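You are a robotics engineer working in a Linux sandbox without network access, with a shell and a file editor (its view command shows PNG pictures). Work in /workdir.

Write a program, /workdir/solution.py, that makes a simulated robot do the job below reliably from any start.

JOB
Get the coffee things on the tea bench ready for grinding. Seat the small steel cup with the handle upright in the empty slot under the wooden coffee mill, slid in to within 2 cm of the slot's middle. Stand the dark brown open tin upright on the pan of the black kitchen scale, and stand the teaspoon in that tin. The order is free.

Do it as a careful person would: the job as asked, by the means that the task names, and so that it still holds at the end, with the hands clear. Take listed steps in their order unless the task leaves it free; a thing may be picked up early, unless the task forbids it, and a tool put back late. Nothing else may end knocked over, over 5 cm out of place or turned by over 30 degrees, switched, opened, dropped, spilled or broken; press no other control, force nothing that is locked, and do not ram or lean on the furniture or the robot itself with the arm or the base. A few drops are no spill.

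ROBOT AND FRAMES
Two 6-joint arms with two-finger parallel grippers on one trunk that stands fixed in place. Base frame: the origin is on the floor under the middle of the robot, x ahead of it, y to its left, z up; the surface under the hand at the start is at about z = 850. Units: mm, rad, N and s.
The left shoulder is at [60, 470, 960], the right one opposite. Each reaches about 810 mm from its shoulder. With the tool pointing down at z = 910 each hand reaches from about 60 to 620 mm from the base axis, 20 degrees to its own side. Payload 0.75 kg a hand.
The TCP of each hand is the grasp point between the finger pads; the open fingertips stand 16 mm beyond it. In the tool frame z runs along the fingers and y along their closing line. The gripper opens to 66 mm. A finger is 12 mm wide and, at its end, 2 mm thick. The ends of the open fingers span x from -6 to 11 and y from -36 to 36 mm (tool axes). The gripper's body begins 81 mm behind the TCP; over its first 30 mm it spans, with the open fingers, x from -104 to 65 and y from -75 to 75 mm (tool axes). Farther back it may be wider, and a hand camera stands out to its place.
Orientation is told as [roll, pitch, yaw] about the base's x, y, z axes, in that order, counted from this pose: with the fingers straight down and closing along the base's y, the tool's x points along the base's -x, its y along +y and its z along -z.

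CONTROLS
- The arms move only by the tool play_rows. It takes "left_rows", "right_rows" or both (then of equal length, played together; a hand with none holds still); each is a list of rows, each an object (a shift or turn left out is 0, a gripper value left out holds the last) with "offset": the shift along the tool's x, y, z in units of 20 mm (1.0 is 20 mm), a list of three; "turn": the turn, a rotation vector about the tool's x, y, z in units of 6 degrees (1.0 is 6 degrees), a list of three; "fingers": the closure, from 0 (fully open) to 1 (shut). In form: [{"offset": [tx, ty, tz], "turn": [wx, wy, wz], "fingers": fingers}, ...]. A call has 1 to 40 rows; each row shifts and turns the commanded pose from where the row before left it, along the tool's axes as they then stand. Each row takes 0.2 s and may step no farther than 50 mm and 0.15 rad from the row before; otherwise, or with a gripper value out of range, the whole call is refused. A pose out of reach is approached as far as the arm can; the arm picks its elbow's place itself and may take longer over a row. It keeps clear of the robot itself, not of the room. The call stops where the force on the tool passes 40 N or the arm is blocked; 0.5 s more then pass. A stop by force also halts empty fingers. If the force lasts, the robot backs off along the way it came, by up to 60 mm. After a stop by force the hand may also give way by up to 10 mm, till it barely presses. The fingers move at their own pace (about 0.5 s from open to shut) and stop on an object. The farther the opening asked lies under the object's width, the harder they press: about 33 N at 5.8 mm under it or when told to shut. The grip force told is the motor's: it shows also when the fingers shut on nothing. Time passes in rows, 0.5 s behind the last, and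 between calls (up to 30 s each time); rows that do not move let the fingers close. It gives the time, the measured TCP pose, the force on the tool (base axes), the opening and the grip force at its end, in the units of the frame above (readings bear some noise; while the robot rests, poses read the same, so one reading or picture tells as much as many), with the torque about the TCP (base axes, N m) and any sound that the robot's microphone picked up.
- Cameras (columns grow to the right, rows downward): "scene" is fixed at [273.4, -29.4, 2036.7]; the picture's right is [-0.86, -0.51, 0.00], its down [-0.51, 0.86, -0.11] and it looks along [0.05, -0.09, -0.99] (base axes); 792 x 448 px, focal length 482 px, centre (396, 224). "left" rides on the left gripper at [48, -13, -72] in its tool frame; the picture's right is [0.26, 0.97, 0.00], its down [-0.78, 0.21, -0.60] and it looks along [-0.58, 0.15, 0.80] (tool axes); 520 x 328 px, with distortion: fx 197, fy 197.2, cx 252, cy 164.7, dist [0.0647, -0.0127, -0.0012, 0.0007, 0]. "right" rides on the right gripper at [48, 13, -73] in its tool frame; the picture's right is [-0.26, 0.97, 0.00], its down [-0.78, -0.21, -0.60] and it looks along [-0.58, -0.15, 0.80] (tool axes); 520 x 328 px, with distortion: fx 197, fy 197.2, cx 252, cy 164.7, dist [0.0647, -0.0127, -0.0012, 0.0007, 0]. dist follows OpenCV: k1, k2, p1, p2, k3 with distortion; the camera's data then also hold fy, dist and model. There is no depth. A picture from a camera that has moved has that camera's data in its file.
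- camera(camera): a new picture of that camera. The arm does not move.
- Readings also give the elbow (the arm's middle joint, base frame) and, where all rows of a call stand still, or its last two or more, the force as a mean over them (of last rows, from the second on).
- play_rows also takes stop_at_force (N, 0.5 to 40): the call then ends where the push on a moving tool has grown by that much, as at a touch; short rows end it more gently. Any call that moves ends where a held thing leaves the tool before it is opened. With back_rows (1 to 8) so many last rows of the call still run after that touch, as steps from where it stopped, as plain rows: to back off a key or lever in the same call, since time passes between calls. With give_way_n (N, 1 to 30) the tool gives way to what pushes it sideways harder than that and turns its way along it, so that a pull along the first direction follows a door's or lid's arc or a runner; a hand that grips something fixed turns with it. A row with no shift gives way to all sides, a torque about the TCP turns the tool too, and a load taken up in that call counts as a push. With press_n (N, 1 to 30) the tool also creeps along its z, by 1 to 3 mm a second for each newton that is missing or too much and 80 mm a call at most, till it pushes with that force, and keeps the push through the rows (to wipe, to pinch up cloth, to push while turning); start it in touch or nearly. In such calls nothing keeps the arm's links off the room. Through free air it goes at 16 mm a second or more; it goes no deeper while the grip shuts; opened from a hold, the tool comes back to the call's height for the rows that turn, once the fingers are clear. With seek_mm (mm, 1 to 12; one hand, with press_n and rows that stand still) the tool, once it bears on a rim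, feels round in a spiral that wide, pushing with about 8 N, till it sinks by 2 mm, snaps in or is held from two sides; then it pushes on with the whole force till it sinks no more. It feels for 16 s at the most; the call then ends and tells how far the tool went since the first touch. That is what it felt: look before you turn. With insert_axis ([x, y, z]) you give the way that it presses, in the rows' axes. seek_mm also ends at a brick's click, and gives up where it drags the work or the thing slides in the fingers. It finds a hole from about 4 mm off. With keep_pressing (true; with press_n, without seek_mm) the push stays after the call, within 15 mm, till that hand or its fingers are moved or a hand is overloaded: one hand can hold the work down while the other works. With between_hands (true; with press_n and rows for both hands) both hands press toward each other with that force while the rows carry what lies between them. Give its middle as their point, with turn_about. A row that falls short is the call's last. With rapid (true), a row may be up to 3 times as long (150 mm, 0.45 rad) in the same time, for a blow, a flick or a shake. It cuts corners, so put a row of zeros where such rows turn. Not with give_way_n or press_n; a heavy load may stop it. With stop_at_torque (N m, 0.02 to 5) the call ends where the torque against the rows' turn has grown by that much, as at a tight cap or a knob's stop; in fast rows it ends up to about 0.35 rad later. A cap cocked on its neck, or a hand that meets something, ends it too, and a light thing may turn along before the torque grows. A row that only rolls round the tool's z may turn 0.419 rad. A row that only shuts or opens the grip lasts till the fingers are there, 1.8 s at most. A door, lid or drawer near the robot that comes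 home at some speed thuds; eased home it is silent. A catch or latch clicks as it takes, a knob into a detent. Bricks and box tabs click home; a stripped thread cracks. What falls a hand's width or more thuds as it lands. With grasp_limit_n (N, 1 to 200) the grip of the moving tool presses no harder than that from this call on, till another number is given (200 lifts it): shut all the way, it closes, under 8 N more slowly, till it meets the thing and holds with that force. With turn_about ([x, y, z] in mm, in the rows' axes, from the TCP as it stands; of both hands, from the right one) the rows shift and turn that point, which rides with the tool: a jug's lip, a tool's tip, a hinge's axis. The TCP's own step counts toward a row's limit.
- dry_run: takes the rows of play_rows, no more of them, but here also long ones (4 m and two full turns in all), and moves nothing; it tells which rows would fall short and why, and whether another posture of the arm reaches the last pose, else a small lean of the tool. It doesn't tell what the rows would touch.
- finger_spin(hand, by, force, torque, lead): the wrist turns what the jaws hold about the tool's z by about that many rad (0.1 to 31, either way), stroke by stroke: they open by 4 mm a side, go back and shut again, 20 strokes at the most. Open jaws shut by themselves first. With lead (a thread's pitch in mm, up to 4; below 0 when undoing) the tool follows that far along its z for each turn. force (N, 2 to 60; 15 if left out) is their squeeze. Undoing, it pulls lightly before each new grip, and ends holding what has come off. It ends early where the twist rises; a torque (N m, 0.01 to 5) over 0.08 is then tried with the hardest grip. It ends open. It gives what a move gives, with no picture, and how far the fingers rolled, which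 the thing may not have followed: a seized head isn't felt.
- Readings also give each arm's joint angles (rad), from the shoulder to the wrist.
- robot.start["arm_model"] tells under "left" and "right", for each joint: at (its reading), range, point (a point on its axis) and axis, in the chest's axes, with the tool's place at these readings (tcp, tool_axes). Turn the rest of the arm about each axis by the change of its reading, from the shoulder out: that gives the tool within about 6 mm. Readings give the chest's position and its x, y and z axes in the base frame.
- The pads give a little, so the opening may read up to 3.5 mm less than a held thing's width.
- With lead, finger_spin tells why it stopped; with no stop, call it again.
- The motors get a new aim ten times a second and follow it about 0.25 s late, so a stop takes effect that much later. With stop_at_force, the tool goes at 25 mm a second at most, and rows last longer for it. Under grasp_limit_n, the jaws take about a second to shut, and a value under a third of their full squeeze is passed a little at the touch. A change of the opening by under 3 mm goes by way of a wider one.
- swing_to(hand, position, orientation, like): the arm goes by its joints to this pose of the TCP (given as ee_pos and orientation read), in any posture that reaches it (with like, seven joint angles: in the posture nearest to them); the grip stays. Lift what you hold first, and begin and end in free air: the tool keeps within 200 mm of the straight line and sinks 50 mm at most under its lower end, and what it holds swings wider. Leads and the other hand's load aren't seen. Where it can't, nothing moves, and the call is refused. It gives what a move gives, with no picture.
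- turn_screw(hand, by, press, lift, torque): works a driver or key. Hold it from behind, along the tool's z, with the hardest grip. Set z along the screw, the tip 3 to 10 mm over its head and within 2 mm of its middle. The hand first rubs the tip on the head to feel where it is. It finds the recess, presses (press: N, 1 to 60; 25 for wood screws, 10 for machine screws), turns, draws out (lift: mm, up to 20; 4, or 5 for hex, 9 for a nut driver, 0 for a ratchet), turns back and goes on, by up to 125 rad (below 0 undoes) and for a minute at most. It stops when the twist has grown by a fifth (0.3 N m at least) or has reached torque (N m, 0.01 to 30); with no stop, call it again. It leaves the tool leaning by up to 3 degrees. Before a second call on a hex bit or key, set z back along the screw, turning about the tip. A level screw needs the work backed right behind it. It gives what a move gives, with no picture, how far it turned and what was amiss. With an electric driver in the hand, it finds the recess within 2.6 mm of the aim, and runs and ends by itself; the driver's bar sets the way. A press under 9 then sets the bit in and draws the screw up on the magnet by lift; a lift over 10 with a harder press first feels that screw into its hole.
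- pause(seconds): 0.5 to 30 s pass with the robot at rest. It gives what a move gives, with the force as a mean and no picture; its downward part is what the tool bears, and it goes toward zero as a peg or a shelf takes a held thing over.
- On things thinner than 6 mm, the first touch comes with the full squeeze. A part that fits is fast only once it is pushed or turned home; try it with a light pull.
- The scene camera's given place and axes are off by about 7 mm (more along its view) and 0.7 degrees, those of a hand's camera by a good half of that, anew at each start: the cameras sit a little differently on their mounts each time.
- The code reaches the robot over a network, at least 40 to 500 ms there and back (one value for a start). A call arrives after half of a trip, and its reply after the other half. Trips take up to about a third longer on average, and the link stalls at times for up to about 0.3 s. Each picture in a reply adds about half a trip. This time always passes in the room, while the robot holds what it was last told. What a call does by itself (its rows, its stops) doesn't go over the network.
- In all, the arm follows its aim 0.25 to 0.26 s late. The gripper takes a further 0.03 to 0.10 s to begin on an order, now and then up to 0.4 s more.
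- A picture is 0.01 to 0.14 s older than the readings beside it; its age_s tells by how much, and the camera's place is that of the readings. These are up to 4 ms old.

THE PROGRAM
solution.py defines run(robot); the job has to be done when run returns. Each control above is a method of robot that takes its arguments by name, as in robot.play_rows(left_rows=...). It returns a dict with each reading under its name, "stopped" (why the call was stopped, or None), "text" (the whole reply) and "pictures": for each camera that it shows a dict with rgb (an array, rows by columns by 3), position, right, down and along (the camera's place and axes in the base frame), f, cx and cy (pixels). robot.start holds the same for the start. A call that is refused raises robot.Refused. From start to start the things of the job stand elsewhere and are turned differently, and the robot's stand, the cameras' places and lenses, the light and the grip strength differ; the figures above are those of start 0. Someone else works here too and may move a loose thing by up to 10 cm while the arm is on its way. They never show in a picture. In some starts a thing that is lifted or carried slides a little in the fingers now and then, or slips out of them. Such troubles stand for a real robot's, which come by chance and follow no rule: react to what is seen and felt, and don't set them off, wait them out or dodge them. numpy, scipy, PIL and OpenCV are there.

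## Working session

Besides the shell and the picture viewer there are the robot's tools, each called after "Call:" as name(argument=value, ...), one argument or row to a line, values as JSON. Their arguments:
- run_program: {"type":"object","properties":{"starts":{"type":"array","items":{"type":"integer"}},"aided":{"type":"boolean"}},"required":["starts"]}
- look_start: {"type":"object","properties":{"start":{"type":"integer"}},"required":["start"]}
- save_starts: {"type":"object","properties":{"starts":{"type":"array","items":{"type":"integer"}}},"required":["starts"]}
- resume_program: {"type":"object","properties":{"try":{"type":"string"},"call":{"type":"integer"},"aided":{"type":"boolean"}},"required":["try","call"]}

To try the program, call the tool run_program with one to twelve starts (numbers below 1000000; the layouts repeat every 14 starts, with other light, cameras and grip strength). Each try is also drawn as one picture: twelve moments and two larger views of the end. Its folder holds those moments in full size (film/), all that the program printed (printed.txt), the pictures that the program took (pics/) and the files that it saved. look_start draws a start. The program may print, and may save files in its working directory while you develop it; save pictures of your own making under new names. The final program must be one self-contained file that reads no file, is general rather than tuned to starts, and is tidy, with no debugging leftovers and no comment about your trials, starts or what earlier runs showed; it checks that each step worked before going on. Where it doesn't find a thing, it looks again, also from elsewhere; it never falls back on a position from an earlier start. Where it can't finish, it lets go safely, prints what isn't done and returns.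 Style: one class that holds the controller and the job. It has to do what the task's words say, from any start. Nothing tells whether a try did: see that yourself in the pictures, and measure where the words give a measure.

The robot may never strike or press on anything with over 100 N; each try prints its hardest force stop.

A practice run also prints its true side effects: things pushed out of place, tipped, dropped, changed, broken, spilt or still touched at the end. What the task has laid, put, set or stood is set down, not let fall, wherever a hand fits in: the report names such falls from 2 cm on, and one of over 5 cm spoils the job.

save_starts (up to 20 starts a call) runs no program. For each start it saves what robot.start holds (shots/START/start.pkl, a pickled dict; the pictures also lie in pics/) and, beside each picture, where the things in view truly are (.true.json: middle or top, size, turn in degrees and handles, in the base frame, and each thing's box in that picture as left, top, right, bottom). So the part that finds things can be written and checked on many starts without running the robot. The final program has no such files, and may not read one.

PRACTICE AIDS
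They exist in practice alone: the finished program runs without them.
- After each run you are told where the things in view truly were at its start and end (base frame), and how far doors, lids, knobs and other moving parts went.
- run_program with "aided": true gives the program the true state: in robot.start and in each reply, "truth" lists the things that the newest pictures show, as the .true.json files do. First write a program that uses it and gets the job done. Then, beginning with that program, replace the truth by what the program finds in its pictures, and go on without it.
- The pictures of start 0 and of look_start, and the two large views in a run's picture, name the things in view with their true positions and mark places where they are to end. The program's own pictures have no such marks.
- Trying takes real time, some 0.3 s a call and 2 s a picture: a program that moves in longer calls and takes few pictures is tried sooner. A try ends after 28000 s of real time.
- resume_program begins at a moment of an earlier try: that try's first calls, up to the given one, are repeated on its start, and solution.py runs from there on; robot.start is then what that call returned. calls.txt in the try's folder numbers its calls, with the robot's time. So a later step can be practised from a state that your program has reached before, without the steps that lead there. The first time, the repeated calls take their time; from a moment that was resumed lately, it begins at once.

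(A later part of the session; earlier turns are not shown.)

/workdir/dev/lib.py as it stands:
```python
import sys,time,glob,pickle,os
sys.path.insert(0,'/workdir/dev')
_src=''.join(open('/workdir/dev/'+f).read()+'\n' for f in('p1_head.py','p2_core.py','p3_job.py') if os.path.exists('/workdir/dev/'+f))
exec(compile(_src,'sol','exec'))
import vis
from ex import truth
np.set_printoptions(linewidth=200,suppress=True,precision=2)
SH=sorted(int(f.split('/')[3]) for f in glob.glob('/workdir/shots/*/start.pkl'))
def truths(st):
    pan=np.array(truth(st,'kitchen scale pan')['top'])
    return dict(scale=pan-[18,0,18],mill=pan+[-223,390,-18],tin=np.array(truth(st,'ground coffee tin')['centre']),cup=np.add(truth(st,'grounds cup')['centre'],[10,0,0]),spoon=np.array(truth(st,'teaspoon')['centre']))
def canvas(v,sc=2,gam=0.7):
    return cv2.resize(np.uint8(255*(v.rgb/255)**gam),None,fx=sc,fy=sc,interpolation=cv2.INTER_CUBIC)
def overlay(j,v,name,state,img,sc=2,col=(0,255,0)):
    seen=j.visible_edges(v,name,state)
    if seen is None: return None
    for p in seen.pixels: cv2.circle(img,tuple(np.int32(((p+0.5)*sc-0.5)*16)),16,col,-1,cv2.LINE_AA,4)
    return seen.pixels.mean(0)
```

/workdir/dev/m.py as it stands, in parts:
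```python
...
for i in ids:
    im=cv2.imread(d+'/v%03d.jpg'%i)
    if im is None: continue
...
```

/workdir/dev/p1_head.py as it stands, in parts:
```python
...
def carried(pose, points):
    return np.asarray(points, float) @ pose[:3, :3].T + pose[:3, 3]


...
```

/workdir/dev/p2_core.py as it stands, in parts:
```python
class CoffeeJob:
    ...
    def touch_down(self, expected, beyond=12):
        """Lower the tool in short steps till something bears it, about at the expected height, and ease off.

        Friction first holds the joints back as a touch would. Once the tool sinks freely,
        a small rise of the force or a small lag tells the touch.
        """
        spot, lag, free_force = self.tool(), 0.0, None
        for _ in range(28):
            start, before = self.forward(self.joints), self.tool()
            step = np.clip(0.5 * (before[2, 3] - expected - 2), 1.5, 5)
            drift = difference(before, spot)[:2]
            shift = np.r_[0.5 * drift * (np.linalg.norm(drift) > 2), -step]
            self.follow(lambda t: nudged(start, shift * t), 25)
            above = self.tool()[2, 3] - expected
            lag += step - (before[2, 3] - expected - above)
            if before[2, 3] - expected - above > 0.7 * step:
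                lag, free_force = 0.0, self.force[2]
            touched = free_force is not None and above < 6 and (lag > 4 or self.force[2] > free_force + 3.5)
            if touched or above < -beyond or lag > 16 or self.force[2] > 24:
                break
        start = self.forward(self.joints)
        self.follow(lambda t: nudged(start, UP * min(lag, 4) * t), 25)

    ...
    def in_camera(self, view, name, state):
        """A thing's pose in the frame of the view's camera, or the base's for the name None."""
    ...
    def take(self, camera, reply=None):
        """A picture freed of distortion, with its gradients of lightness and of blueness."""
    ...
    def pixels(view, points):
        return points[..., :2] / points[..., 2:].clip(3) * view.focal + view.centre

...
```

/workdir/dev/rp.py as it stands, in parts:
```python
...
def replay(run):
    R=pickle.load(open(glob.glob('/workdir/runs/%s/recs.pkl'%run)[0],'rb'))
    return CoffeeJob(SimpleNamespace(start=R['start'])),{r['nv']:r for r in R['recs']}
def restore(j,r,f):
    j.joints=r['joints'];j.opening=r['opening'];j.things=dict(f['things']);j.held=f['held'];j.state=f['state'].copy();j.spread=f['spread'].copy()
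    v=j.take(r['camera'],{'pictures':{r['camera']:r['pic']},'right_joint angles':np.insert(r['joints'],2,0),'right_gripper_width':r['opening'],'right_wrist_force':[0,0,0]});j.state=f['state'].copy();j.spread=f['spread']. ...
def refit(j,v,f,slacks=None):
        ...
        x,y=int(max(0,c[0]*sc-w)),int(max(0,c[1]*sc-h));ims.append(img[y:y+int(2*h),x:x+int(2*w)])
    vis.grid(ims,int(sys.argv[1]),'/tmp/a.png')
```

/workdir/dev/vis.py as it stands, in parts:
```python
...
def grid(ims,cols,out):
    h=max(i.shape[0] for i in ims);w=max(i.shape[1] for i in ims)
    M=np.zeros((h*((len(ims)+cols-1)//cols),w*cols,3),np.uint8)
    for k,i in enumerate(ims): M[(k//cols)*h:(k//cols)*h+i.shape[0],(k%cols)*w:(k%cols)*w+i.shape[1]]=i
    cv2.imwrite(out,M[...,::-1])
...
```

```bash
cd /workdir/dev; grep -B14 -A40 "STOP" ../runs/024_start1/dev.txt | cut -c1-165
```

```text
108 go [325 75 1125] calls 1 err [-2.3 0.4 -4.2] [-0.6 -0.0 0.0] F [2 3 -7] w 34.1 t 163 q45 [-1.24 1.35]
111 go [404 -400 976] calls 2 err [-0.6 -0.1 -1.7] [-0.1 0.1 -0.0] F [-4 -2 2] w 34.1 t 176 q45 [-0.17 1.14]
112 PIC v24 right
112   see spoon  q 0.74 OK slack 2.5 moved 7.4 at [364 -387 850] hd -18 tilt 0.0 dq [-0.8 0.5 -0.1 2.5 -3.2 2.5] [0.74]
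115 go [375 -391 926] calls 3 err [0.4 0.5 -0.9] [-0.1 -0.2 -0.1] F [12 4 -3] w 34.1 t 180 q45 [-0.21 0.96]
116 PIC v25 right
116   see spoon  q 0.72 OK slack 10 moved 6.6 at [356 -388 850] hd -18 tilt 0.1 dq [-0.8 1.1 0.5 2.6 -3.1 2.5] [0.69 0.72]
117 go [334 -381 901] calls 1 err [-0.7 -1.3 -0.3] [-0.3 0.3 -0.2] F [12 5 -0] w 34.1 t 183 q45 [-0.24 0.88]
118 PIC v26 right
118   see spoon  q 0.71 OK slack 2.5 moved 2.4 at [353 -389 850] hd -18 tilt 0.0 dq [-0.8 1.1 0.7 2.6 -3.3 2.5] [0.71]
119 go [316 -377 880] calls 1 err [0.8 0.1 2.5] [-0.0 -0.4 -0.1] F [8 4 1] w 34.1 t 185 q45 [-0.27 0.81]
120 PIC v27 right
120   see spoon  q 0.77 OK slack 2.5 moved 2.3 at [352 -389 850] hd -18 tilt 0.0 dq [-0.8 1.1 0.6 2.5 -3.3 2.5] [0.77]
133 touch_down 16.1/6 12.2/7 7.7/8 5.5/8 3.3/7 1.4/7 -0.3/8 -2.0/6 -3.4/6 -4.8/8 -6.6/7 -7.3/11 -7.3/11
134 STOP stopped in row 1 (right hand): the force on the tool passed its limit at 41 N (the readings are from after the stop); the commanded pose is now the measured
134 == recover spoon
134 == let_go
135 fingers 36 -> 35.5 grip 0.0
136 go [317 -382 929] calls 1 err [-2.5 -2.0 -7.8] [-0.5 1.3 -0.1] F [2 2 -10] w 35.5 t 204 q45 [-0.25 0.98]
136 == inspect tin
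137 fingers 66.0 -> 65.5 grip 0.1
138 go [315 -383 1125] calls 1 err [-2.8 -0.9 3.9] [0.5 -0.8 0.1] F [-6 -3 -9] w 65.5 t 208 q45 [-0.21 1.68]
141 go [568 -349 1083] calls 2 err [1.6 -0.4 0.3] [0.1 -0.3 -0.3] F [20 5 6] w 65.5 t 217 q45 [-0.04 1.38]
142 PIC v28 right
142   see scale  q 0.90 OK slack 2.5 moved 22.3 at [685 -317 850] hd -0 tilt 0.1 dq [-0.8 -0.2 0.3 2.7 -4.0 2.6] [0.90]
142   see tin  q 0.79 OK slack 2.5 moved 1.0 at [690 -320 868] hd -23 tilt 0.2 dq [-1.0 -0.3 0.4 3.0 -4.2 2.8] [0.79]
142 == fetch_spoon
143 go [570 -349 1125] calls 1 err [-4.8 -0.1 4.1] [0.3 -0.3 0.2] F [-6 -1 -8] w 65.5 t 219 q45 [-0.04 1.48]
145 PIC v29 scene
145   find spoon True [362 -388 850] hd -19 like [0.37 0.07 0.00 0.00] q [0.77 0.61]
146 fingers 34 -> 33.5 grip 0.2
148 go [401 -402 976] calls 1 err [4.1 1.8 4.6] [0.1 -0.9 0.6] F [-1 0 5] w 33.5 t 240 q45 [-0.18 1.15]
149 PIC v30 right
149   see spoon  q 0.81 OK slack 2.5 moved 12.6 at [360 -388 850] hd -18 tilt 0.0 dq [-1.0 0.6 1.8 2.8 -5.0 3.1] [0.81]
151 go [371 -392 926] calls 2 err [0.8 -0.6 -0.5] [0.1 -0.3 -0.1] F [12 5 -0] w 33.5 t 243 q45 [-0.21 0.99]
152 PIC v31 right
152   see spoon  q 0.78 OK slack 2.5 moved 4.2 at [358 -388 850] hd -18 tilt 0.0 dq [-1.0 0.6 1.4 2.9 -4.9 3.0] [0.78]
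153 go [336 -381 901] calls 1 err [0.7 -0.8 -0.0] [-0.1 -0.2 0.2] F [12 4 -1] w 33.5 t 246 q45 [-0.24 0.90]
154 PIC v32 right
154   see spoon  q 0.77 OK slack 2.5 moved 3.2 at [356 -389 850] hd -18 tilt 0.0 dq [-1.0 0.5 1.3 2.7 -5.0 3.0] [0.77]
157 go [320 -377 880] calls 3 err [-0.5 0.5 0.6] [0.3 -0.1 -0.3] F [0 2 5] w 33.5 t 250 q45 [-0.26 0.83]
158 PIC v33 right
158   see spoon  q 0.81 OK slack 2.5 moved 2.8 at [354 -389 850] hd -18 tilt 0.0 dq [-1.0 0.5 1.2 2.6 -5.0 3.0] [0.81]
170 touch_down 10.6/7 6.0/7 4.1/8 2.0/8 0.3/9 -1.3/6 -2.3/6 -3.6/7 -5.3/7 -7.2/6 -7.2/13 -7.1/7
171 fingers 0 -> 8.2 grip 33.3
172 == deliver_spoon
174 go [319 -376 891] calls 2 err [-0.5 -0.5 0.0] [-0.2 0.3 -0.3] F [1 -1 -10] w 8.2 t 268 q45 [-0.25 0.88]
175 PIC v34 right
175   see spoon held q 0.73 OK slack 2.5 moved 3.8 at [352 -388 879] hd -19 tilt 2.3 dq [-1.0 0.5 1.2 2.6 -5.0 3.0] [0.73]
177 go [497 -367 881] calls 1 err [-0.1 1.1 -0.5] [-0.2 0.2 -0.1] F [-18 -3 -0] w 8.2 t 276 q45 [-0.05 1.56]
179 go [560 -352 1043] calls 2 err [0.5 -1.4 -0.3] [-0.1 -0.2 -0.0] F [15 3 1] w 8.2 t 280 q45 [-0.04 0.60]
180 PIC v35 right
180   see tin  q 0.77 OK slack 2.5 moved 11.9 at [690 -321 868] hd -23 tilt 0.2 dq [-0.9 0.2 0.7 2.9 -5.4 3.3] [0.77]
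180   see scale  q 0.86 OK slack 2 moved 1.1 at [685 -316 851] hd -1 tilt 0.1 dq [-0.9 0.2 0.7 2.9 -5.3 3.3] [0.86]
180   see spoon held q 0.68 OK slack 2 moved 0.1 at [555 -353 1015] hd -168 tilt 61.5 dq [-0.9 0.2 0.7 2.9 -5.3 3.3] [0.68]
```

```bash
cd /workdir/dev; sed -i 's/UP \* min(lag, 4) \* t), 25)/UP * np.clip(lag, 2.5, 4) * t), 25)/' p2_core.py; grep -n "np.clip(lag" p2_core.py; python3 -c "import lib"
```

```text
179:        self.follow(lambda t: nudged(start, UP * np.clip(lag, 2.5, 4) * t), 25)
```

Call:
run_program(
  starts=[147,30,31,33,34,36,37,38,40,41],
  aided=true,
)

```text
start 147: the program ran to its end; ended at 276 s after 179 calls; force stops 0; side effects: none; picture: runs/025_start147/film.png
truly, at the start (base frame, mm): grounds cup middle [418.0, -63.0, 878.0], turned -90.0 degrees; ground coffee tin middle [477.0, -268.0, 892.0], turned -103.0 degrees; kitchen scale pan top [683.0, -320.0, 868.0], turned -90.0 degrees; teaspoon middle [376.0, -236.0, 852.0], turned 81.0 degrees; coffee mill crank middle [460.0, 8.0, 1036.0], turned to -0.0 degrees (shut 0.0, open 360.0); coffee mill middle [460.0, 70.0, 927.0], turned -90.0 degrees; bamboo whisk middle [610.0, 55.0, 903.0], turned -90.0 degrees; kitchen scale tare button middle [579.0, -375.0, 869.0], slid to -0.0 (shut 0.0, open 2.0); matcha bowl middle [630.0, 170.0, 885.0], turned -90.0 degrees; kitchen scale middle [665.0, -320.0, 859.0], turned -90.0 degrees
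truly, at the end (base frame, mm): grounds cup middle [448.0, 73.0, 890.0], turned -90.0 degrees; coffee mill cup bay top [455.0, 70.0, 862.0], turned -90.0 degrees; ground coffee tin middle [685.0, -320.0, 910.0], turned -116.0 degrees; kitchen scale pan top [683.0, -320.0, 868.0], turned -90.0 degrees; teaspoon middle [700.0, -317.0, 927.0], turned -169.0 degrees; coffee mill crank middle [460.0, 8.0, 1036.0], turned to 0.0 degrees (shut 0.0, open 360.0); coffee mill middle [460.0, 70.0, 927.0], turned -90.0 degrees; guest cup middle [625.0, 470.0, 882.0], turned -90.0 degrees; tea cup middle [610.0, 310.0, 889.0], turned -90.0 degrees; guest cup middle [625.0, 610.0, 882.0], turned -90.0 degrees; bamboo whisk middle [610.0, 55.0, 903.0], turned -90.0 degrees
truly, parts that move: coffee mill crank turns from 0 (shut) to 360 (open) degrees: -0 at the start, -0 to -0 on the way, 0 at the end; kitchen scale tare button slides from 0 (shut) to 2 (open) mm: -0 at the start, -0 to -0 on the way, -0 at the end; kettle switch turns from 0 (shut) to 14 (open) degrees: 0 at the start, 0 to 0 on the way, 0 at the end; tea chest top drawer slides from 0 (shut) to 416 (open) mm: 0 at the start, 0 to 0 on the way, 0 at the end; kettle lid turns from 0 (shut) to 82 (open) degrees: -0 at the start, -0 to -0 on the way, -0 at the end; tea chest second drawer slides from 0 (shut) to 416 (open) mm: 0 at the start, 0 to 0 on the way, 0 at the end
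The coffee things are ready.

start 30: the program ran to its end; ended at 269 s after 185 calls; force stops 0; side effects: none; picture: runs/025_start30/film.png
truly, at the start (base frame, mm): grounds cup middle [440.0, -207.0, 878.0], turned -90.0 degrees; ground coffee tin middle [435.0, -358.0, 892.0], turned 15.0 degrees; kitchen scale pan top [633.0, -320.0, 868.0], turned -90.0 degrees; teaspoon middle [336.0, -384.0, 852.0], turned 81.0 degrees; guest cup middle [575.0, 470.0, 882.0], turned -90.0 degrees; kitchen scale tare button middle [529.0, -375.0, 869.0], slid to -0.0 (shut 0.0, open 2.0); tea cup middle [560.0, 310.0, 889.0], turned -90.0 degrees; guest cup middle [575.0, 610.0, 882.0], turned -90.0 degrees; serving tray middle [635.0, 540.0, 859.0], turned -90.0 degrees; wooden saucer middle [685.0, 470.0, 863.0], turned -90.0 degrees; tea cup middle [660.0, 310.0, 889.0], turned -90.0 degrees; kitchen scale middle [615.0, -320.0, 859.0], turned -90.0 degrees; wooden saucer middle [685.0, 610.0, 863.0], turned -90.0 degrees; matcha bowl middle [580.0, 170.0, 885.0], turned -90.0 degrees
truly, at the end (base frame, mm): grounds cup middle [397.0, 71.0, 890.0], turned -91.0 degrees; ground coffee tin middle [637.0, -323.0, 910.0], turned 12.0 degrees; teaspoon middle [650.0, -320.0, 925.0], turned -164.0 degrees; coffee mill crank middle [410.0, 8.0, 1036.0], turned to -0.0 degrees (shut 0.0, open 360.0); guest cup middle [575.0, 470.0, 882.0], turned -90.0 degrees; coffee mill middle [410.0, 70.0, 927.0], turned -90.0 degrees; tea cup middle [560.0, 310.0, 889.0], turned -90.0 degrees; guest cup middle [575.0, 610.0, 882.0], turned -90.0 degrees; serving tray middle [635.0, 540.0, 859.0], turned -90.0 degrees; wooden saucer middle [685.0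, 470.0, 863.0], turned -90.0 degrees; tea cup middle [660.0, 310.0, 889.0], turned -90.0 degrees; wooden saucer middle [685.0, 610.0, 863.0], turned -90.0 degrees; bamboo whisk middle [560.0, 55.0, 903.0], turned -90.0 degrees; matcha bowl middle [580.0, 170.0, 885.0], turned -90.0 degrees
truly, parts that move: kitchen scale tare button slides from 0 (shut) to 2 (open) mm: -0 at the start, -0 to -0 on the way, -0 at the end; coffee mill crank turns from 0 (shut) to 360 (open) degrees: -0 at the start, -0 to -0 on the way, -0 at the end; kettle switch turns from 0 (shut) to 14 (open) degrees: 0 at the start, 0 to 0 on the way, 0 at the end; kettle lid turns from 0 (shut) to 82 (open) degrees: -0 at the start, -0 to -0 on the way, -0 at the end; tea chest top drawer slides from 0 (shut) to 416 (open) mm: 0 at the start, 0 to 0 on the way, 0 at the end
The coffee things are ready.

start 31: the program ran to its end; ended at 271 s after 179 calls; force stops 0; side effects: none; picture: runs/025_start31/film.png
truly, at the start (base frame, mm): grounds cup middle [342.0, -59.0, 878.0], turned -90.0 degrees; ground coffee tin middle [374.0, -281.0, 892.0], turned -177.0 degrees; kitchen scale pan top [633.0, -320.0, 868.0], turned -90.0 degrees; teaspoon middle [368.0, -399.0, 852.0], turned -16.0 degrees; kitchen scale tare button middle [529.0, -375.0, 869.0], slid to -0.0 (shut 0.0, open 2.0); guest cup middle [575.0, 470.0, 882.0], turned -90.0 degrees; tea cup middle [560.0, 310.0, 889.0], turned -90.0 degrees; coffee mill crank middle [410.0, 8.0, 1036.0], turned to -0.0 degrees (shut 0.0, open 360.0); guest cup middle [575.0, 610.0, 882.0], turned -90.0 degrees
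truly, at the end (base frame, mm): grounds cup middle [397.0, 72.0, 890.0], turned -89.0 degrees; coffee mill cup bay top [405.0, 70.0, 862.0], turned -90.0 degrees; ground coffee tin middle [631.0, -321.0, 910.0], turned 166.0 degrees; teaspoon middle [645.0, -319.0, 925.0], turned -162.0 degrees; coffee mill crank middle [410.0, 8.0, 1036.0], turned to 0.0 degrees (shut 0.0, open 360.0); coffee mill middle [410.0, 70.0, 927.0], turned -90.0 degrees; guest cup middle [575.0, 470.0, 882.0], turned -90.0 degrees; bamboo whisk middle [560.0, 55.0, 903.0], turned -90.0 degrees; tea cup middle [560.0, 310.0, 889.0], turned -90.0 degrees; guest cup middle [575.0, 610.0, 882.0], turned -90.0 degrees
truly, parts that move: kitchen scale tare button slides from 0 (shut) to 2 (open) mm: -0 at the start, -0 to -0 on the way, -0 at the end; coffee mill crank turns from 0 (shut) to 360 (open) degrees: -0 at the start, -0 to -0 on the way, 0 at the end; kettle switch turns from 0 (shut) to 14 (open) degrees: 0 at the start, 0 to 0 on the way, 0 at the end; tea chest top drawer slides from 0 (shut) to 416 (open) mm: 0 at the start, 0 to 0 on the way, 0 at the end; kettle lid turns from 0 (shut) to 82 (open) degrees: -0 at the start, -0 to -0 on the way, -0 at the end
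The coffee things are ready.

start 33: the program ran to its end; ended at 270 s after 193 calls; force stops 0; side effects: none; picture: runs/025_start33/film.png
truly, at the start (base frame, mm): grounds cup middle [357.0, -87.0, 878.0], turned -90.0 degrees; ground coffee tin middle [469.0, -382.0, 892.0], turned 85.0 degrees; kitchen scale pan top [683.0, -320.0, 868.0], turned -90.0 degrees; teaspoon middle [354.0, -211.0, 852.0], turned 5.0 degrees; kitchen scale tare button middle [579.0, -375.0, 869.0], slid to -0.0 (shut 0.0, open 2.0); guest cup middle [625.0, 470.0, 882.0], turned -90.0 degrees; tea cup middle [610.0, 310.0, 889.0], turned -90.0 degrees; guest cup middle [625.0, 610.0, 882.0], turned -90.0 degrees; coffee mill crank middle [460.0, 8.0, 1036.0], turned to -0.0 degrees (shut 0.0, open 360.0); kitchen scale middle [665.0, -320.0, 859.0], turned -90.0 degrees; serving tray middle [685.0, 540.0, 859.0], turned -90.0 degrees; tea cup middle [710.0, 310.0, 889.0], turned -90.0 degrees; wooden saucer middle [735.0, 470.0, 863.0], turned -90.0 degrees; matcha bowl middle [630.0, 170.0, 885.0], turned -90.0 degrees; wooden saucer middle [735.0, 610.0, 863.0], turned -90.0 degrees
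truly, at the end (base frame, mm): grounds cup middle [447.0, 72.0, 890.0], turned -89.0 degrees; coffee mill cup bay top [455.0, 70.0, 862.0], turned -90.0 degrees; ground coffee tin middle [693.0, -315.0, 910.0], turned 86.0 degrees; teaspoon middle [703.0, -314.0, 923.0], turned -169.0 degrees; coffee mill crank middle [460.0, 8.0, 1036.0], turned to 0.0 degrees (shut 0.0, open 360.0); guest cup middle [625.0, 470.0, 882.0], turned -90.0 degrees; coffee mill middle [460.0, 70.0, 927.0], turned -90.0 degrees; tea cup middle [610.0, 310.0, 889.0], turned -90.0 degrees; guest cup middle [625.0, 610.0, 882.0], turned -90.0 degrees; serving tray middle [685.0, 540.0, 859.0], turned -90.0 degrees; tea cup middle [710.0, 310.0, 889.0], turned -90.0 degrees; wooden saucer middle [735.0, 470.0, 863.0], turned -90.0 degrees; bamboo whisk middle [610.0, 55.0, 903.0], turned -90.0 degrees; matcha bowl middle [630.0, 170.0, 885.0], turned -90.0 degrees; wooden saucer middle [735.0, 610.0, 863.0], turned -90.0 degrees
truly, parts that move: kitchen scale tare button slides from 0 (shut) to 2 (open) mm: -0 at the start, -0 to -0 on the way, -0 at the end; coffee mill crank turns from 0 (shut) to 360 (open) degrees: -0 at the start, -0 to -0 on the way, 0 at the end; green tea button slides from 0 (shut) to 3 (open) mm: -0 at the start, -0 to -0 on the way, -0 at the end; kettle switch turns from 0 (shut) to 14 (open) degrees: 0 at the start, 0 to 0 on the way, 0 at the end; kettle lid turns from 0 (shut) to 82 (open) degrees: -0 at the start, -0 to -0 on the way, -0 at the end; tea chest top drawer slides from 0 (shut) to 416 (open) mm: 0 at the start, 0 to 0 on the way, 0 at the end
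The coffee things are ready.

start 34: the program ran to its end; ended at 312 s after 231 calls; force stops 0; side effects: none; picture: runs/025_start34/film.png
truly, at the start (base frame, mm): grounds cup middle [496.0, -142.0, 878.0], turned -90.0 degrees; ground coffee tin middle [486.0, -281.0, 892.0], turned 126.0 degrees; kitchen scale pan top [683.0, -320.0, 868.0], turned -90.0 degrees; teaspoon middle [349.0, -297.0, 852.0], turned 132.0 degrees; guest cup middle [625.0, 470.0, 882.0], turned -90.0 degrees; kitchen scale tare button middle [579.0, -375.0, 869.0], slid to -0.0 (shut 0.0, open 2.0); tea cup middle [610.0, 310.0, 889.0], turned -90.0 degrees; guest cup middle [625.0, 610.0, 882.0], turned -90.0 degrees; serving tray middle [685.0, 540.0, 859.0], turned -90.0 degrees; kitchen scale middle [665.0, -320.0, 859.0], turned -90.0 degrees; tea cup middle [710.0, 310.0, 889.0], turned -90.0 degrees; wooden saucer middle [735.0, 470.0, 863.0], turned -90.0 degrees; wooden saucer middle [735.0, 610.0, 863.0], turned -90.0 degrees; matcha bowl middle [630.0, 170.0, 885.0], turned -90.0 degrees
truly, at the end (base frame, mm): grounds cup middle [448.0, 74.0, 890.0], turned -89.0 degrees; coffee mill cup bay top [455.0, 70.0, 862.0], turned -90.0 degrees; ground coffee tin middle [680.0, -315.0, 910.0], turned 98.0 degrees; kitchen scale pan top [683.0, -320.0, 868.0], turned -90.0 degrees; teaspoon middle [690.0, -312.0, 923.0], turned -166.0 degrees; coffee mill crank middle [460.0, 8.0, 1036.0], turned to 0.0 degrees (shut 0.0, open 360.0); guest cup middle [625.0, 470.0, 882.0], turned -90.0 degrees; coffee mill middle [460.0, 70.0, 927.0], turned -90.0 degrees; tea cup middle [610.0, 310.0, 889.0], turned -90.0 degrees; guest cup middle [625.0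, 610.0, 882.0], turned -90.0 degrees; serving tray middle [685.0, 540.0, 859.0], turned -90.0 degrees; tea cup middle [710.0, 310.0, 889.0], turned -90.0 degrees; wooden saucer middle [735.0, 470.0, 863.0], turned -90.0 degrees; bamboo whisk middle [610.0, 55.0, 903.0], turned -90.0 degrees; wooden saucer middle [735.0, 610.0, 863.0], turned -90.0 degrees; matcha bowl middle [630.0, 170.0, 885.0], turned -90.0 degrees
truly, parts that move: kitchen scale tare button slides from 0 (shut) to 2 (open) mm: -0 at the start, -0 to -0 on the way, -0 at the end; green tea button slides from 0 (shut) to 3 (open) mm: -0 at the start, -0 to -0 on the way, -0 at the end; coffee mill crank turns from 0 (shut) to 360 (open) degrees: -0 at the start, -0 to -0 on the way, 0 at the end; kettle switch turns from 0 (shut) to 14 (open) degrees: 0 at the start, 0 to 0 on the way, 0 at the end; kettle lid turns from 0 (shut) to 82 (open) degrees: -0 at the start, -0 to -0 on the way, -0 at the end; tea chest top drawer slides from 0 (shut) to 416 (open) mm: 0 at the start, 0 to 0 on the way, 0 at the end
With the tin, a pose is out of reach.
The coffee things are ready.

start 36: the program ran to its end; ended at 266 s after 199 calls; force stops 0; side effects: none; picture: runs/025_start36/film.png
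truly, at the start (base frame, mm): grounds cup middle [506.0, -81.0, 878.0], turned -90.0 degrees; ground coffee tin middle [450.0, -232.0, 892.0], turned 105.0 degrees; kitchen scale pan top [683.0, -320.0, 868.0], turned -90.0 degrees; teaspoon middle [417.0, -354.0, 852.0], turned 72.0 degrees; coffee mill crank middle [460.0, 8.0, 1036.0], turned to -0.0 degrees (shut 0.0, open 360.0); kitchen scale tare button middle [579.0, -375.0, 869.0], slid to -0.0 (shut 0.0, open 2.0); guest cup middle [625.0, 470.0, 882.0], turned -90.0 degrees; tea cup middle [610.0, 310.0, 889.0], turned -90.0 degrees; guest cup middle [625.0, 610.0, 882.0], turned -90.0 degrees
truly, at the end (base frame, mm): grounds cup middle [452.0, 68.0, 890.0], turned -90.0 degrees; coffee mill cup bay top [455.0, 70.0, 862.0], turned -90.0 degrees; ground coffee tin middle [681.0, -322.0, 910.0], turned 88.0 degrees; teaspoon middle [701.0, -320.0, 929.0], turned -168.0 degrees; coffee mill crank middle [460.0, 8.0, 1036.0], turned to 0.1 degrees (shut 0.0, open 360.0); coffee mill middle [460.0, 70.0, 927.0], turned -90.0 degrees; guest cup middle [625.0, 470.0, 882.0], turned -90.0 degrees; tea cup middle [610.0, 310.0, 889.0], turned -90.0 degrees; bamboo whisk middle [610.0, 55.0, 903.0], turned -90.0 degrees; guest cup middle [625.0, 610.0, 882.0], turned -90.0 degrees
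truly, parts that move: coffee mill crank turns from 0 (shut) to 360 (open) degrees: -0 at the start, -0 to 0.1 on the way, 0.1 at the end; kitchen scale tare button slides from 0 (shut) to 2 (open) mm: -0 at the start, -0 to -0 on the way, -0 at the end; green tea button slides from 0 (shut) to 3 (open) mm: -0 at the start, -0 to -0 on the way, -0 at the end; tea chest top drawer slides from 0 (shut) to 416 (open) mm: 0 at the start, 0 to 0 on the way, 0 at the end; kettle switch turns from 0 (shut) to 14 (open) degrees: 0 at the start, 0 to 0 on the way, 0 at the end; kettle lid turns from 0 (shut) to 82 (open) degrees: -0 at the start, -0 to -0 on the way, -0 at the end; tea chest second drawer slides from 0 (shut) to 416 (open) mm: 0 at the start, 0 to 0 on the way, 0 at the end
The coffee things are ready.

start 37: the program ran to its end; ended at 355 s after 208 calls; force stops 0; side effects: none; picture: runs/025_start37/film.png
truly, at the start (base frame, mm): grounds cup middle [321.0, -44.0, 878.0], turned -90.0 degrees; ground coffee tin middle [493.0, -300.0, 892.0], turned 75.0 degrees; kitchen scale pan top [683.0, -320.0, 868.0], turned -90.0 degrees; teaspoon middle [335.0, -369.0, 852.0], turned -9.0 degrees; coffee mill crank middle [460.0, 8.0, 1036.0], turned to -0.0 degrees (shut 0.0, open 360.0); kitchen scale tare button middle [579.0, -375.0, 869.0], slid to -0.0 (shut 0.0, open 2.0); guest cup middle [625.0, 470.0, 882.0], turned -90.0 degrees; tea cup middle [610.0, 310.0, 889.0], turned -90.0 degrees
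truly, at the end (base frame, mm): grounds cup middle [448.0, 73.0, 890.0], turned -90.0 degrees; coffee mill cup bay top [455.0, 70.0, 862.0], turned -90.0 degrees; ground coffee tin middle [670.0, -320.0, 910.0], turned 63.0 degrees; teaspoon middle [680.0, -315.0, 923.0], turned -166.0 degrees; coffee mill crank middle [460.0, 8.0, 1036.0], turned to 0.0 degrees (shut 0.0, open 360.0); coffee mill middle [460.0, 70.0, 927.0], turned -90.0 degrees; guest cup middle [625.0, 470.0, 882.0], turned -90.0 degrees; bamboo whisk middle [610.0, 55.0, 903.0], turned -90.0 degrees; tea cup middle [610.0, 310.0, 889.0], turned -90.0 degrees
truly, parts that move: coffee mill crank turns from 0 (shut) to 360 (open) degrees: -0 at the start, -0 to -0 on the way, 0 at the end; kitchen scale tare button slides from 0 (shut) to 2 (open) mm: -0 at the start, -0 to -0 on the way, -0 at the end; green tea button slides from 0 (shut) to 3 (open) mm: -0 at the start, -0 to -0 on the way, -0 at the end; kettle switch turns from 0 (shut) to 14 (open) degrees: 0 at the start, 0 to 0 on the way, 0 at the end; kettle lid turns from 0 (shut) to 82 (open) degrees: -0 at the start, -0 to -0 on the way, -0 at the end; tea chest top drawer slides from 0 (shut) to 416 (open) mm: 0 at the start, 0 to 0 on the way, 0 at the end
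With the cup, the cup is not where it was.
The coffee things are ready.

start 38: the program ran to its end; ended at 795 s after 441 calls; force stops 0; side effects: none; picture: runs/025_start38/film.png
truly, at the start (base frame, mm): grounds cup middle [319.0, -65.0, 878.0], turned -90.0 degrees; ground coffee tin middle [431.0, -283.0, 892.0], turned 75.0 degrees; kitchen scale pan top [633.0, -320.0, 868.0], turned -90.0 degrees; teaspoon middle [397.0, -197.0, 852.0], turned -172.0 degrees; guest cup middle [575.0, 470.0, 882.0], turned -90.0 degrees; coffee mill crank middle [410.0, 8.0, 1036.0], turned to -0.0 degrees (shut 0.0, open 360.0); tea cup middle [560.0, 310.0, 889.0], turned -90.0 degrees; guest cup middle [575.0, 610.0, 882.0], turned -90.0 degrees; kitchen scale tare button middle [529.0, -375.0, 869.0], slid to -0.0 (shut 0.0, open 2.0); serving tray middle [635.0, 540.0, 859.0], turned -90.0 degrees; wooden saucer middle [685.0, 470.0, 863.0], turned -90.0 degrees; tea cup middle [660.0, 310.0, 889.0], turned -90.0 degrees; kitchen scale middle [615.0, -320.0, 859.0], turned -90.0 degrees; wooden saucer middle [685.0, 610.0, 863.0], turned -90.0 degrees; coffee mill middle [410.0, 70.0, 927.0], turned -90.0 degrees; table cloth middle [595.0, -103.0, 851.0], its own corners [[511.0, -19.0, 851.0], [515.0, -184.0, 852.0], [671.0, -185.0, 851.0], [667.0, -19.0, 853.0]], 100% lying open
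truly, at the end (base frame, mm): grounds cup middle [254.0, -42.0, 878.0], turned -78.0 degrees; coffee mill cup bay top [405.0, 70.0, 862.0], turned -90.0 degrees; ground coffee tin middle [629.0, -320.0, 910.0], turned 62.0 degrees; teaspoon middle [649.0, -317.0, 929.0], turned -165.0 degrees; coffee mill crank middle [410.0, 8.0, 1036.0], turned to -0.0 degrees (shut 0.0, open 360.0); guest cup middle [575.0, 470.0, 882.0], turned -90.0 degrees; coffee mill middle [410.0, 70.0, 927.0], turned -90.0 degrees; tea cup middle [560.0, 310.0, 889.0], turned -90.0 degrees; guest cup middle [575.0, 610.0, 882.0], turned -90.0 degrees; serving tray middle [635.0, 540.0, 859.0], turned -90.0 degrees; wooden saucer middle [685.0, 470.0, 863.0], turned -90.0 degrees; tea cup middle [660.0, 310.0, 889.0], turned -90.0 degrees; bamboo whisk middle [560.0, 55.0, 903.0], turned -90.0 degrees; wooden saucer middle [685.0, 610.0, 863.0], turned -90.0 degrees; matcha bowl middle [580.0, 170.0, 885.0], turned -90.0 degrees
truly, parts that move: coffee mill crank turns from 0 (shut) to 360 (open) degrees: -0 at the start, -0 to -0 on the way, -0 at the end; kitchen scale tare button slides from 0 (shut) to 2 (open) mm: -0 at the start, -0 to -0 on the way, -0 at the end; kettle switch turns from 0 (shut) to 14 (open) degrees: 0 at the start, 0 to 0 on the way, 0 at the end; kettle lid turns from 0 (shut) to 82 (open) degrees: -0 at the start, -0 to -0 on the way, -0 at the end; tea chest top drawer slides from 0 (shut) to 416 (open) mm: 0 at the start, 0 to 0 on the way, 0 at the end
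With the cup, a move was stopped (stopped in row 1 (right hand): the held thing left the tool; the commanded pose is now the measured one).
With the cup, a move was stopped (stopped in row 2 (right hand): the held thing left the tool; the commanded pose is now the measured one).
With the cup, the fingers missed the cup.
With the cup, the cup is not where it was.
With the cup, the cup is not where it was.
With the cup, the cup is nowhere to be seen.
While getting clear, a pose is out of reach.
With the cup, the cup is not where it was.
With the cup, the cup is not where it was.
Not done: the cup in the mill.

start 40: the program ran to its end; ended at 242 s after 191 calls; force stops 0; side effects: none; picture: runs/025_start40/film.png
truly, at the start (base frame, mm): grounds cup middle [448.0, -125.0, 878.0], turned -90.0 degrees; ground coffee tin middle [467.0, -269.0, 892.0], turned 177.0 degrees; kitchen scale pan top [683.0, -370.0, 868.0], turned -90.0 degrees; teaspoon middle [355.0, -284.0, 852.0], turned 130.0 degrees; guest cup middle [625.0, 420.0, 882.0], turned -90.0 degrees; coffee mill crank middle [460.0, -42.0, 1036.0], turned to -0.0 degrees (shut 0.0, open 360.0); guest cup middle [625.0, 560.0, 882.0], turned -90.0 degrees; kitchen scale tare button middle [579.0, -425.0, 869.0], slid to -0.0 (shut 0.0, open 2.0); tea cup middle [610.0, 260.0, 889.0], turned -90.0 degrees; serving tray middle [685.0, 490.0, 859.0], turned -90.0 degrees; kitchen scale middle [665.0, -370.0, 859.0], turned -90.0 degrees; wooden saucer middle [735.0, 420.0, 863.0], turned -90.0 degrees; wooden saucer middle [735.0, 560.0, 863.0], turned -90.0 degrees; tea cup middle [710.0, 260.0, 889.0], turned -90.0 degrees; coffee mill middle [460.0, 20.0, 927.0], turned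 -90.0 degrees
truly, at the end (base frame, mm): grounds cup middle [450.0, 21.0, 890.0], turned -89.0 degrees; ground coffee tin middle [682.0, -372.0, 910.0], turned 158.0 degrees; teaspoon middle [698.0, -370.0, 927.0], turned -172.0 degrees; coffee mill crank middle [460.0, -42.0, 1036.0], turned to 0.0 degrees (shut 0.0, open 360.0); coffee mill middle [460.0, 20.0, 927.0], turned -90.0 degrees; guest cup middle [625.0, 420.0, 882.0], turned -90.0 degrees; guest cup middle [625.0, 560.0, 882.0], turned -90.0 degrees; tea cup middle [610.0, 260.0, 889.0], turned -90.0 degrees; serving tray middle [685.0, 490.0, 859.0], turned -90.0 degrees; wooden saucer middle [735.0, 420.0, 863.0], turned -90.0 degrees; wooden saucer middle [735.0, 560.0, 863.0], turned -90.0 degrees; bamboo whisk middle [610.0, 5.0, 903.0], turned -90.0 degrees; tea cup middle [710.0, 260.0, 889.0], turned -90.0 degrees
truly, parts that move: coffee mill crank turns from 0 (shut) to 360 (open) degrees: -0 at the start, -0 to -0 on the way, 0 at the end; kitchen scale tare button slides from 0 (shut) to 2 (open) mm: -0 at the start, -0 to -0 on the way, -0 at the end; green tea button slides from 0 (shut) to 3 (open) mm: -0 at the start, -0 to -0 on the way, -0 at the end; tea chest top drawer slides from 0 (shut) to 416 (open) mm: 0 at the start, 0 to 0 on the way, 0 at the end; kettle switch turns from 0 (shut) to 14 (open) degrees: 0 at the start, 0 to 0 on the way, 0 at the end; kettle lid turns from 0 (shut) to 82 (open) degrees: -0 at the start, -0 to -0 on the way, -0 at the end
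The coffee things are ready.

start 41: the program ran to its end; ended at 244 s after 179 calls; force stops 0; side effects: none; picture: runs/025_start41/film.png
truly, at the start (base frame, mm): grounds cup middle [378.0, -89.0, 878.0], turned -90.0 degrees; ground coffee tin middle [491.0, -242.0, 892.0], turned -160.0 degrees; kitchen scale pan top [683.0, -320.0, 868.0], turned -90.0 degrees; teaspoon middle [475.0, -414.0, 852.0], turned -18.0 degrees; guest cup middle [625.0, 470.0, 882.0], turned -90.0 degrees; kitchen scale tare button middle [579.0, -375.0, 869.0], slid to -0.0 (shut 0.0, open 2.0); tea cup middle [610.0, 310.0, 889.0], turned -90.0 degrees; guest cup middle [625.0, 610.0, 882.0], turned -90.0 degrees; serving tray middle [685.0, 540.0, 859.0], turned -90.0 degrees; coffee mill crank middle [460.0, 8.0, 1036.0], turned to -0.0 degrees (shut 0.0, open 360.0); tea cup middle [710.0, 310.0, 889.0], turned -90.0 degrees; wooden saucer middle [735.0, 470.0, 863.0], turned -90.0 degrees; kitchen scale middle [665.0, -320.0, 859.0], turned -90.0 degrees; wooden saucer middle [735.0, 610.0, 863.0], turned -90.0 degrees; matcha bowl middle [630.0, 170.0, 885.0], turned -90.0 degrees
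truly, at the end (base frame, mm): grounds cup middle [449.0, 73.0, 890.0], turned -90.0 degrees; coffee mill cup bay top [455.0, 70.0, 862.0], turned -90.0 degrees; ground coffee tin middle [692.0, -321.0, 910.0], turned -176.0 degrees; teaspoon middle [705.0, -318.0, 925.0], turned -168.0 degrees; coffee mill crank middle [460.0, 8.0, 1036.0], turned to 0.0 degrees (shut 0.0, open 360.0); guest cup middle [625.0, 470.0, 882.0], turned -90.0 degrees; coffee mill middle [460.0, 70.0, 927.0], turned -90.0 degrees; tea cup middle [610.0, 310.0, 889.0], turned -90.0 degrees; guest cup middle [625.0, 610.0, 882.0], turned -90.0 degrees; serving tray middle [685.0, 540.0, 859.0], turned -90.0 degrees; tea cup middle [710.0, 310.0, 889.0], turned -90.0 degrees; wooden saucer middle [735.0, 470.0, 863.0], turned -90.0 degrees; wooden saucer middle [735.0, 610.0, 863.0], turned -90.0 degrees; bamboo whisk middle [610.0, 55.0, 903.0], turned -90.0 degrees; matcha bowl middle [630.0, 170.0, 885.0], turned -90.0 degrees
truly, parts that move: kitchen scale tare button slides from 0 (shut) to 2 (open) mm: -0 at the start, -0 to -0 on the way, -0 at the end; coffee mill crank turns from 0 (shut) to 360 (open) degrees: -0 at the start, -0 to -0 on the way, 0 at the end; green tea button slides from 0 (shut) to 3 (open) mm: -0 at the start, -0 to -0 on the way, -0 at the end; kettle switch turns from 0 (shut) to 14 (open) degrees: 0 at the start, 0 to 0 on the way, 0 at the end; tea chest top drawer slides from 0 (shut) to 416 (open) mm: 0 at the start, 0 to 0 on the way, 0 at the end; kettle lid turns from 0 (shut) to 82 (open) degrees: -0 at the start, -0 to -0 on the way, -0 at the end
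The coffee things are ready.
```

```bash
cd /workdir/dev; awk '/see_to cup/{n++} n==1' ../runs/025_start38/dev.txt | grep -v "see mill\|fingers [346]" | sed 's/ dq .*//; s/ q45.*//; s/ err .* F / F /; s/like.*//' | awk '/see_to spoon/{exit} /PIC/{v=$3;next}{print v,$0}' | cut -c1-120 | head -100; grep -B9 -A3 "recover tin" ../runs/025_start34/dev.txt | cut -c1-140
```

```text
 49 == see_to cup
 49 == fetch_cup
 51 go [514 -362 1125] calls 1 F [-4 -2 -9] w 65.9 t 76
 54 go [245 67 960] calls 2 F [-1 4 4] w 65.9 t 86
v11 56 go [268 70 920] calls 1 F [-1 3 5] w 65.9 t 88
v12 60 go [269 69 1125] calls 2 F [2 6 -5] w 46.0 t 94
v12 63 go [223 -67 977] calls 2 F [-3 -12 -0] w 46.0 t 100
v13 64   see cup  q 0.80 OK slack 2.5 moved 5.1 at [335 -70 850] hd 1 tilt 0.1
v13 66 go [242 -72 932] calls 2 F [1 0 5] w 46.0 t 104
v14 67   see cup  q 0.77 OK slack 2.5 moved 2.5 at [334 -70 850] hd -1 tilt 0.1
v14 69 go [265 -69 909] calls 2 F [-3 -12 4] w 46.0 t 107
v15 70   see cup  q 0.77 OK slack 2.5 moved 0.4 at [334 -71 850] hd -1 tilt 0.1
v15 71 go [281 -70 897] calls 1 F [-1 -10 4] w 46.0 t 109
v16 72   see cup  q 0.72 OK slack 2.5 moved 1.5 at [335 -71 850] hd -1 tilt 0.1
v16 73 fingers 0 -> 18.9 grip 33.1
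v16 74 == deliver_cup
v16 76 go [281 -69 920] calls 2 F [1 8 -6] w 0.0 t 114
v17 77   see cup held q 0.61 OK slack 10 moved 9.7 at [328 -69 880] hd -4 tilt 7.6
v17 77 == carry
v17 78 STOP stopped in row 1 (right hand): the held thing left the tool; the commanded pose is now the measured one [-0 
v17 78 go [234 -36 915] calls 1 F [-0 -2 -1] w 0.0 t 116
v17 78 == recover cup
v17 78 == put_back
v17 79 == let_go
v17 82 go [281 -68 992] calls 2 F [0 0 -9] w 35.9 t 122
v17 82 == fetch_cup
v17 83 go [281 -69 1125] calls 1 F [0 2 -7] w 35.9 t 124
v18 85   find cup True [332 -69 850] hd -5 
v18 89 go [248 68 960] calls 1 F [-2 -4 4] w 65.9 t 148
v19 91 go [268 67 920] calls 1 F [-2 3 4] w 65.9 t 150
v20 95 go [267 66 1125] calls 2 F [1 2 -6] w 46.0 t 156
v20 98 go [219 -59 977] calls 2 F [-2 -11 -0] w 46.0 t 162
v21 99   see cup  q 0.81 OK slack 2.5 moved 4.6 at [331 -69 850] hd -2 tilt 0.1
v21 101 go [237 -67 932] calls 2 F [1 3 5] w 46.0 t 166
v22 102   see cup  q 0.75 OK slack 2.5 moved 1.0 at [331 -69 850] hd -1 tilt 0.1
v22 103 go [261 -68 909] calls 1 F [-1 -1 5] w 46.0 t 168
v23 104   see cup  q 0.73 OK slack 2.5 moved 0.5 at [331 -69 850] hd -2 tilt 0.1
v23 108 go [278 -67 897] calls 4 F [-0 -0 -2] w 46.0 t 172
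v24 109   see cup  q 0.76 OK slack 2.5 moved 1.3 at [332 -69 850] hd -2 tilt 0.1
v24 110 fingers 0 -> 18.9 grip 32.9
v24 111 == deliver_cup
v24 113 go [278 -68 918] calls 2 F [1 0 -10] w 18.9 t 178
v25 114   see cup held q 0.87 OK slack 2.5 moved 1.3 at [331 -70 873] hd -2 tilt 1.7
v25 114 == carry
v25 116 STOP stopped in row 2 (right hand): the held thing left the tool; the commanded pose is now the measured one [0 
v25 116 go [233 -37 918] calls 2 F [0 -1 -6] w 0.0 t 181
v25 116 == recover cup
v25 116 == put_back
v25 117 == let_go
v25 119 go [234 -35 999] calls 1 F [1 2 -9] w 35.9 t 186
v25 119 == fetch_cup
v25 120 go [235 -37 1125] calls 1 F [1 2 -6] w 35.9 t 189
v25 122 go [130 -200 1120] calls 1 F [3 8 8] w 35.9 t 194
v26 123   find cup True [269 -44 850] hd 87 
v26 126 go [248 67 960] calls 1 F [-1 -22 0] w 65.9 t 204
v27 128 go [268 66 920] calls 1 F [-2 3 5] w 65.9 t 206
v28 132 go [267 68 1125] calls 2 F [1 3 -7] w 46.0 t 212
v28 135 go [262 -157 977] calls 2 F [1 -2 6] w 46.0 t 222
v29 136   see cup  q 0.71 OK slack 2.5 moved 1.7 at [270 -45 850] hd 85 tilt 0.0
v29 137 go [262 -137 932] calls 1 F [-0 3 6] w 46.0 t 224
v30 138   see cup  q 0.59 OK slack 10 moved 3.3 at [269 -46 850] hd 83 tilt 0.1
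v30 140 go [261 -115 909] calls 2 F [-5 -7 -0] w 46.0 t 227
v31 141   see cup  q 0.62 OK slack 10 moved 0.9 at [269 -46 850] hd 81 tilt 0.1
v31 143 go [260 -98 897] calls 2 F [-6 -6 4] w 46.0 t 230
v32 144   see cup  q 0.60 OK slack 10 moved 0.7 at [269 -45 850] hd 80 tilt 0.1
v32 145 fingers 0 -> 0.0 grip 25.9
v32 146 == recover cup
v32 146 == let_go
v32 149 go [261 -97 967] calls 2 F [0 2 -8] w 35.9 t 238
v32 149 == fetch_cup
v32 150 go [260 -97 1125] calls 1 F [2 4 -8] w 35.9 t 241
v32 152 go [403 -276 1125] calls 1 F [1 -1 7] w 35.9 t 246
v32 153 go [403 -276 1095] calls 1 F [-15 -9 -9] w 35.9 t 247
v33 154   find cup False 
v33 156 go [403 -277 1125] calls 2 F [17 9 10] w 35.9 t 255
v33 158 go [292 -127 1125] calls 1 F [-12 -14 -13] w 35.9 t 258
v33 159 go [292 -127 1095] calls 1 F [-12 -15 -9] w 35.9 t 260
v34 160   find cup False 
v34 162 go [293 -126 1125] calls 2 F [13 17 12] w 35.9 t 265
v34 164 go [375 -144 1125] calls 1 F [-12 -12 -10] w 35.9 t 268
v34 166 go [375 -144 1085] calls 2 F [10 9 2] w 35.9 t 270
v35 167   find cup False 
v35 169 go [376 -145 1125] calls 2 F [-14 -16 -13] w 35.9 t 274
v35 171 go [488 -234 1125] calls 1 F [17 10 8] w 35.9 t 277
v35 173 go [488 -234 1085] calls 2 F [2 0 5] w 35.9 t 280
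v36 174   find cup False 
v36 176 go [488 -234 1125] calls 2 F [17 9 9] w 35.9 t 284
v36 178 go [306 -356 1095] calls 1 F [12 5 7] w 35.9 t 288
v37 179   find cup False 
v37 180 go [304 -358 1125] calls 1 F [-3 -3 -8] w 35.9 t 296
v37 182 go [408 -425 1085] calls 1 F [2 2 6] w 35.9 t 300
v38 183   find cup False 
v38 184 go [412 -425 1125] calls 1 F [-12 0 -10] w 35.9 t 305
v38 186 go [253 4 1085] calls 1 F [-9 -22 -12] w 35.9 t 312
v39 187   find cup False 
v39 189 go [253 6 1125] calls 2 F [10 22 13] w 35.9 t 316
v40 191   find cup True [269 -45 850] hd 86 
v40 195 go [247 67 960] calls 1 F [-1 -21 0] w 65.9 t 339
v41 197 go [267 66 920] calls 1 F [-1 2 5] w 65.9 t 342
v42 201 go [266 67 1125] calls 2 F [1 3 -7] w 46.0 t 348
21 go [505 -330 965] calls 2 err [0.1 1.7 0.8] [-0.1 0.1 0.4] F [8 4 -6] w 3.4 t 35 q45 [0.13 0.69]
22 PIC v7 right
22   see tin held q 0.65 OK slack 10 moved 17.2 at [508 -288 886] hd -3 tilt 12.2 dq [-1.0 0.3 0.1 -3.6 -0.3 1.5] [0.60 0.65]
22   see scale  q 0.70 OK slack 2 moved 2.4 at [681 -344 850] hd -2 tilt 0.2 dq [-1.0 0.3 -0.0 -3.6 -0.4 1.5] [0.70]
22 == carry
24 go [520 -344 970] calls 2 err [0.1 -0.4 1.3] [-0.0 -0.1 -0.1] F [-11 -2 -1] w 3.4 t 38 q45 [0.08 0.87]
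25 go [534 -360 973] calls 1 err [-1.6 0.6 -2.6] [0.1 0.1 0.2] F [-16 -4 -5] w 3.2 t 39 q45 [0.04 1.03]
26 PIC v8 right
26   see tin held q 0.68 OK slack 10 moved 0.5 at [522 -328 887] hd -7 tilt 0.4 dq [-1.0 0.3 -0.0 -3.6 -0.4 1.5] [0.68 0.68]
26 == recover tin
26 == put_back
29 go [520 -344 970] calls 2 err [0.6 -0.2 2.5] [0.4 -0.3 -0.1] F [18 4 -0] w 3.4 t 43 q45 [0.09 0.86]
30 go [505 -330 965] calls 1 err [0.8 1.7 0.8] [-0.4 0.3 0.2] F [18 4 -2] w 2.9 t 44 q45 [0.12 0.70]
```

```bash
cd /workdir/dev; cat > t19.py <<'E'
from rp import *
ims=[]
for a in sys.argv[1:]:
    run,nv=a.split(':');d=glob.glob('/workdir/runs/'+run)[0];j,R=replay(run);r=R[int(nv)]
    im=cv2.imread(d+'/v%03d.jpg'%int(nv))[...,::-1]
    if r['camera']=='scene':
        v=j.take('scene',{'pictures':{'scene':r['pic']}});T=[t for t in r['truth'] if 'grounds cup' in str(t.get('name'))]
        c=np.array(T[0]['centre']) if T else np.array([300,-50,880]);print(a,c,T and T[0].get('turn'))
        p=j.pixels(v,carried(j.in_camera(v,None,j.state),c)).astype(int)
        raw=cv2.resize(np.uint8(v.rgb)[p[1]-41:p[1]+41,p[0]-65:p[0]+65],(520,328),interpolation=cv2.INTER_CUBIC)
        ims+=[raw,cv2.resize(im[2*p[1]-82:2*p[1]+82,2*p[0]-130:2*p[0]+130],(520,328))]
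    else: ims.append(im)
vis.grid([cv2.resize(i,None,fx=.8,fy=.8,interpolation=cv2.INTER_AREA) for i in ims],3,'/tmp/a.png')
E
python3 t19.py 025_start38:26 025_start38:17 025_start38:29 025_start38:34 025_start38:39
```

```text
025_start38:26 [254. -42. 878.] None
```

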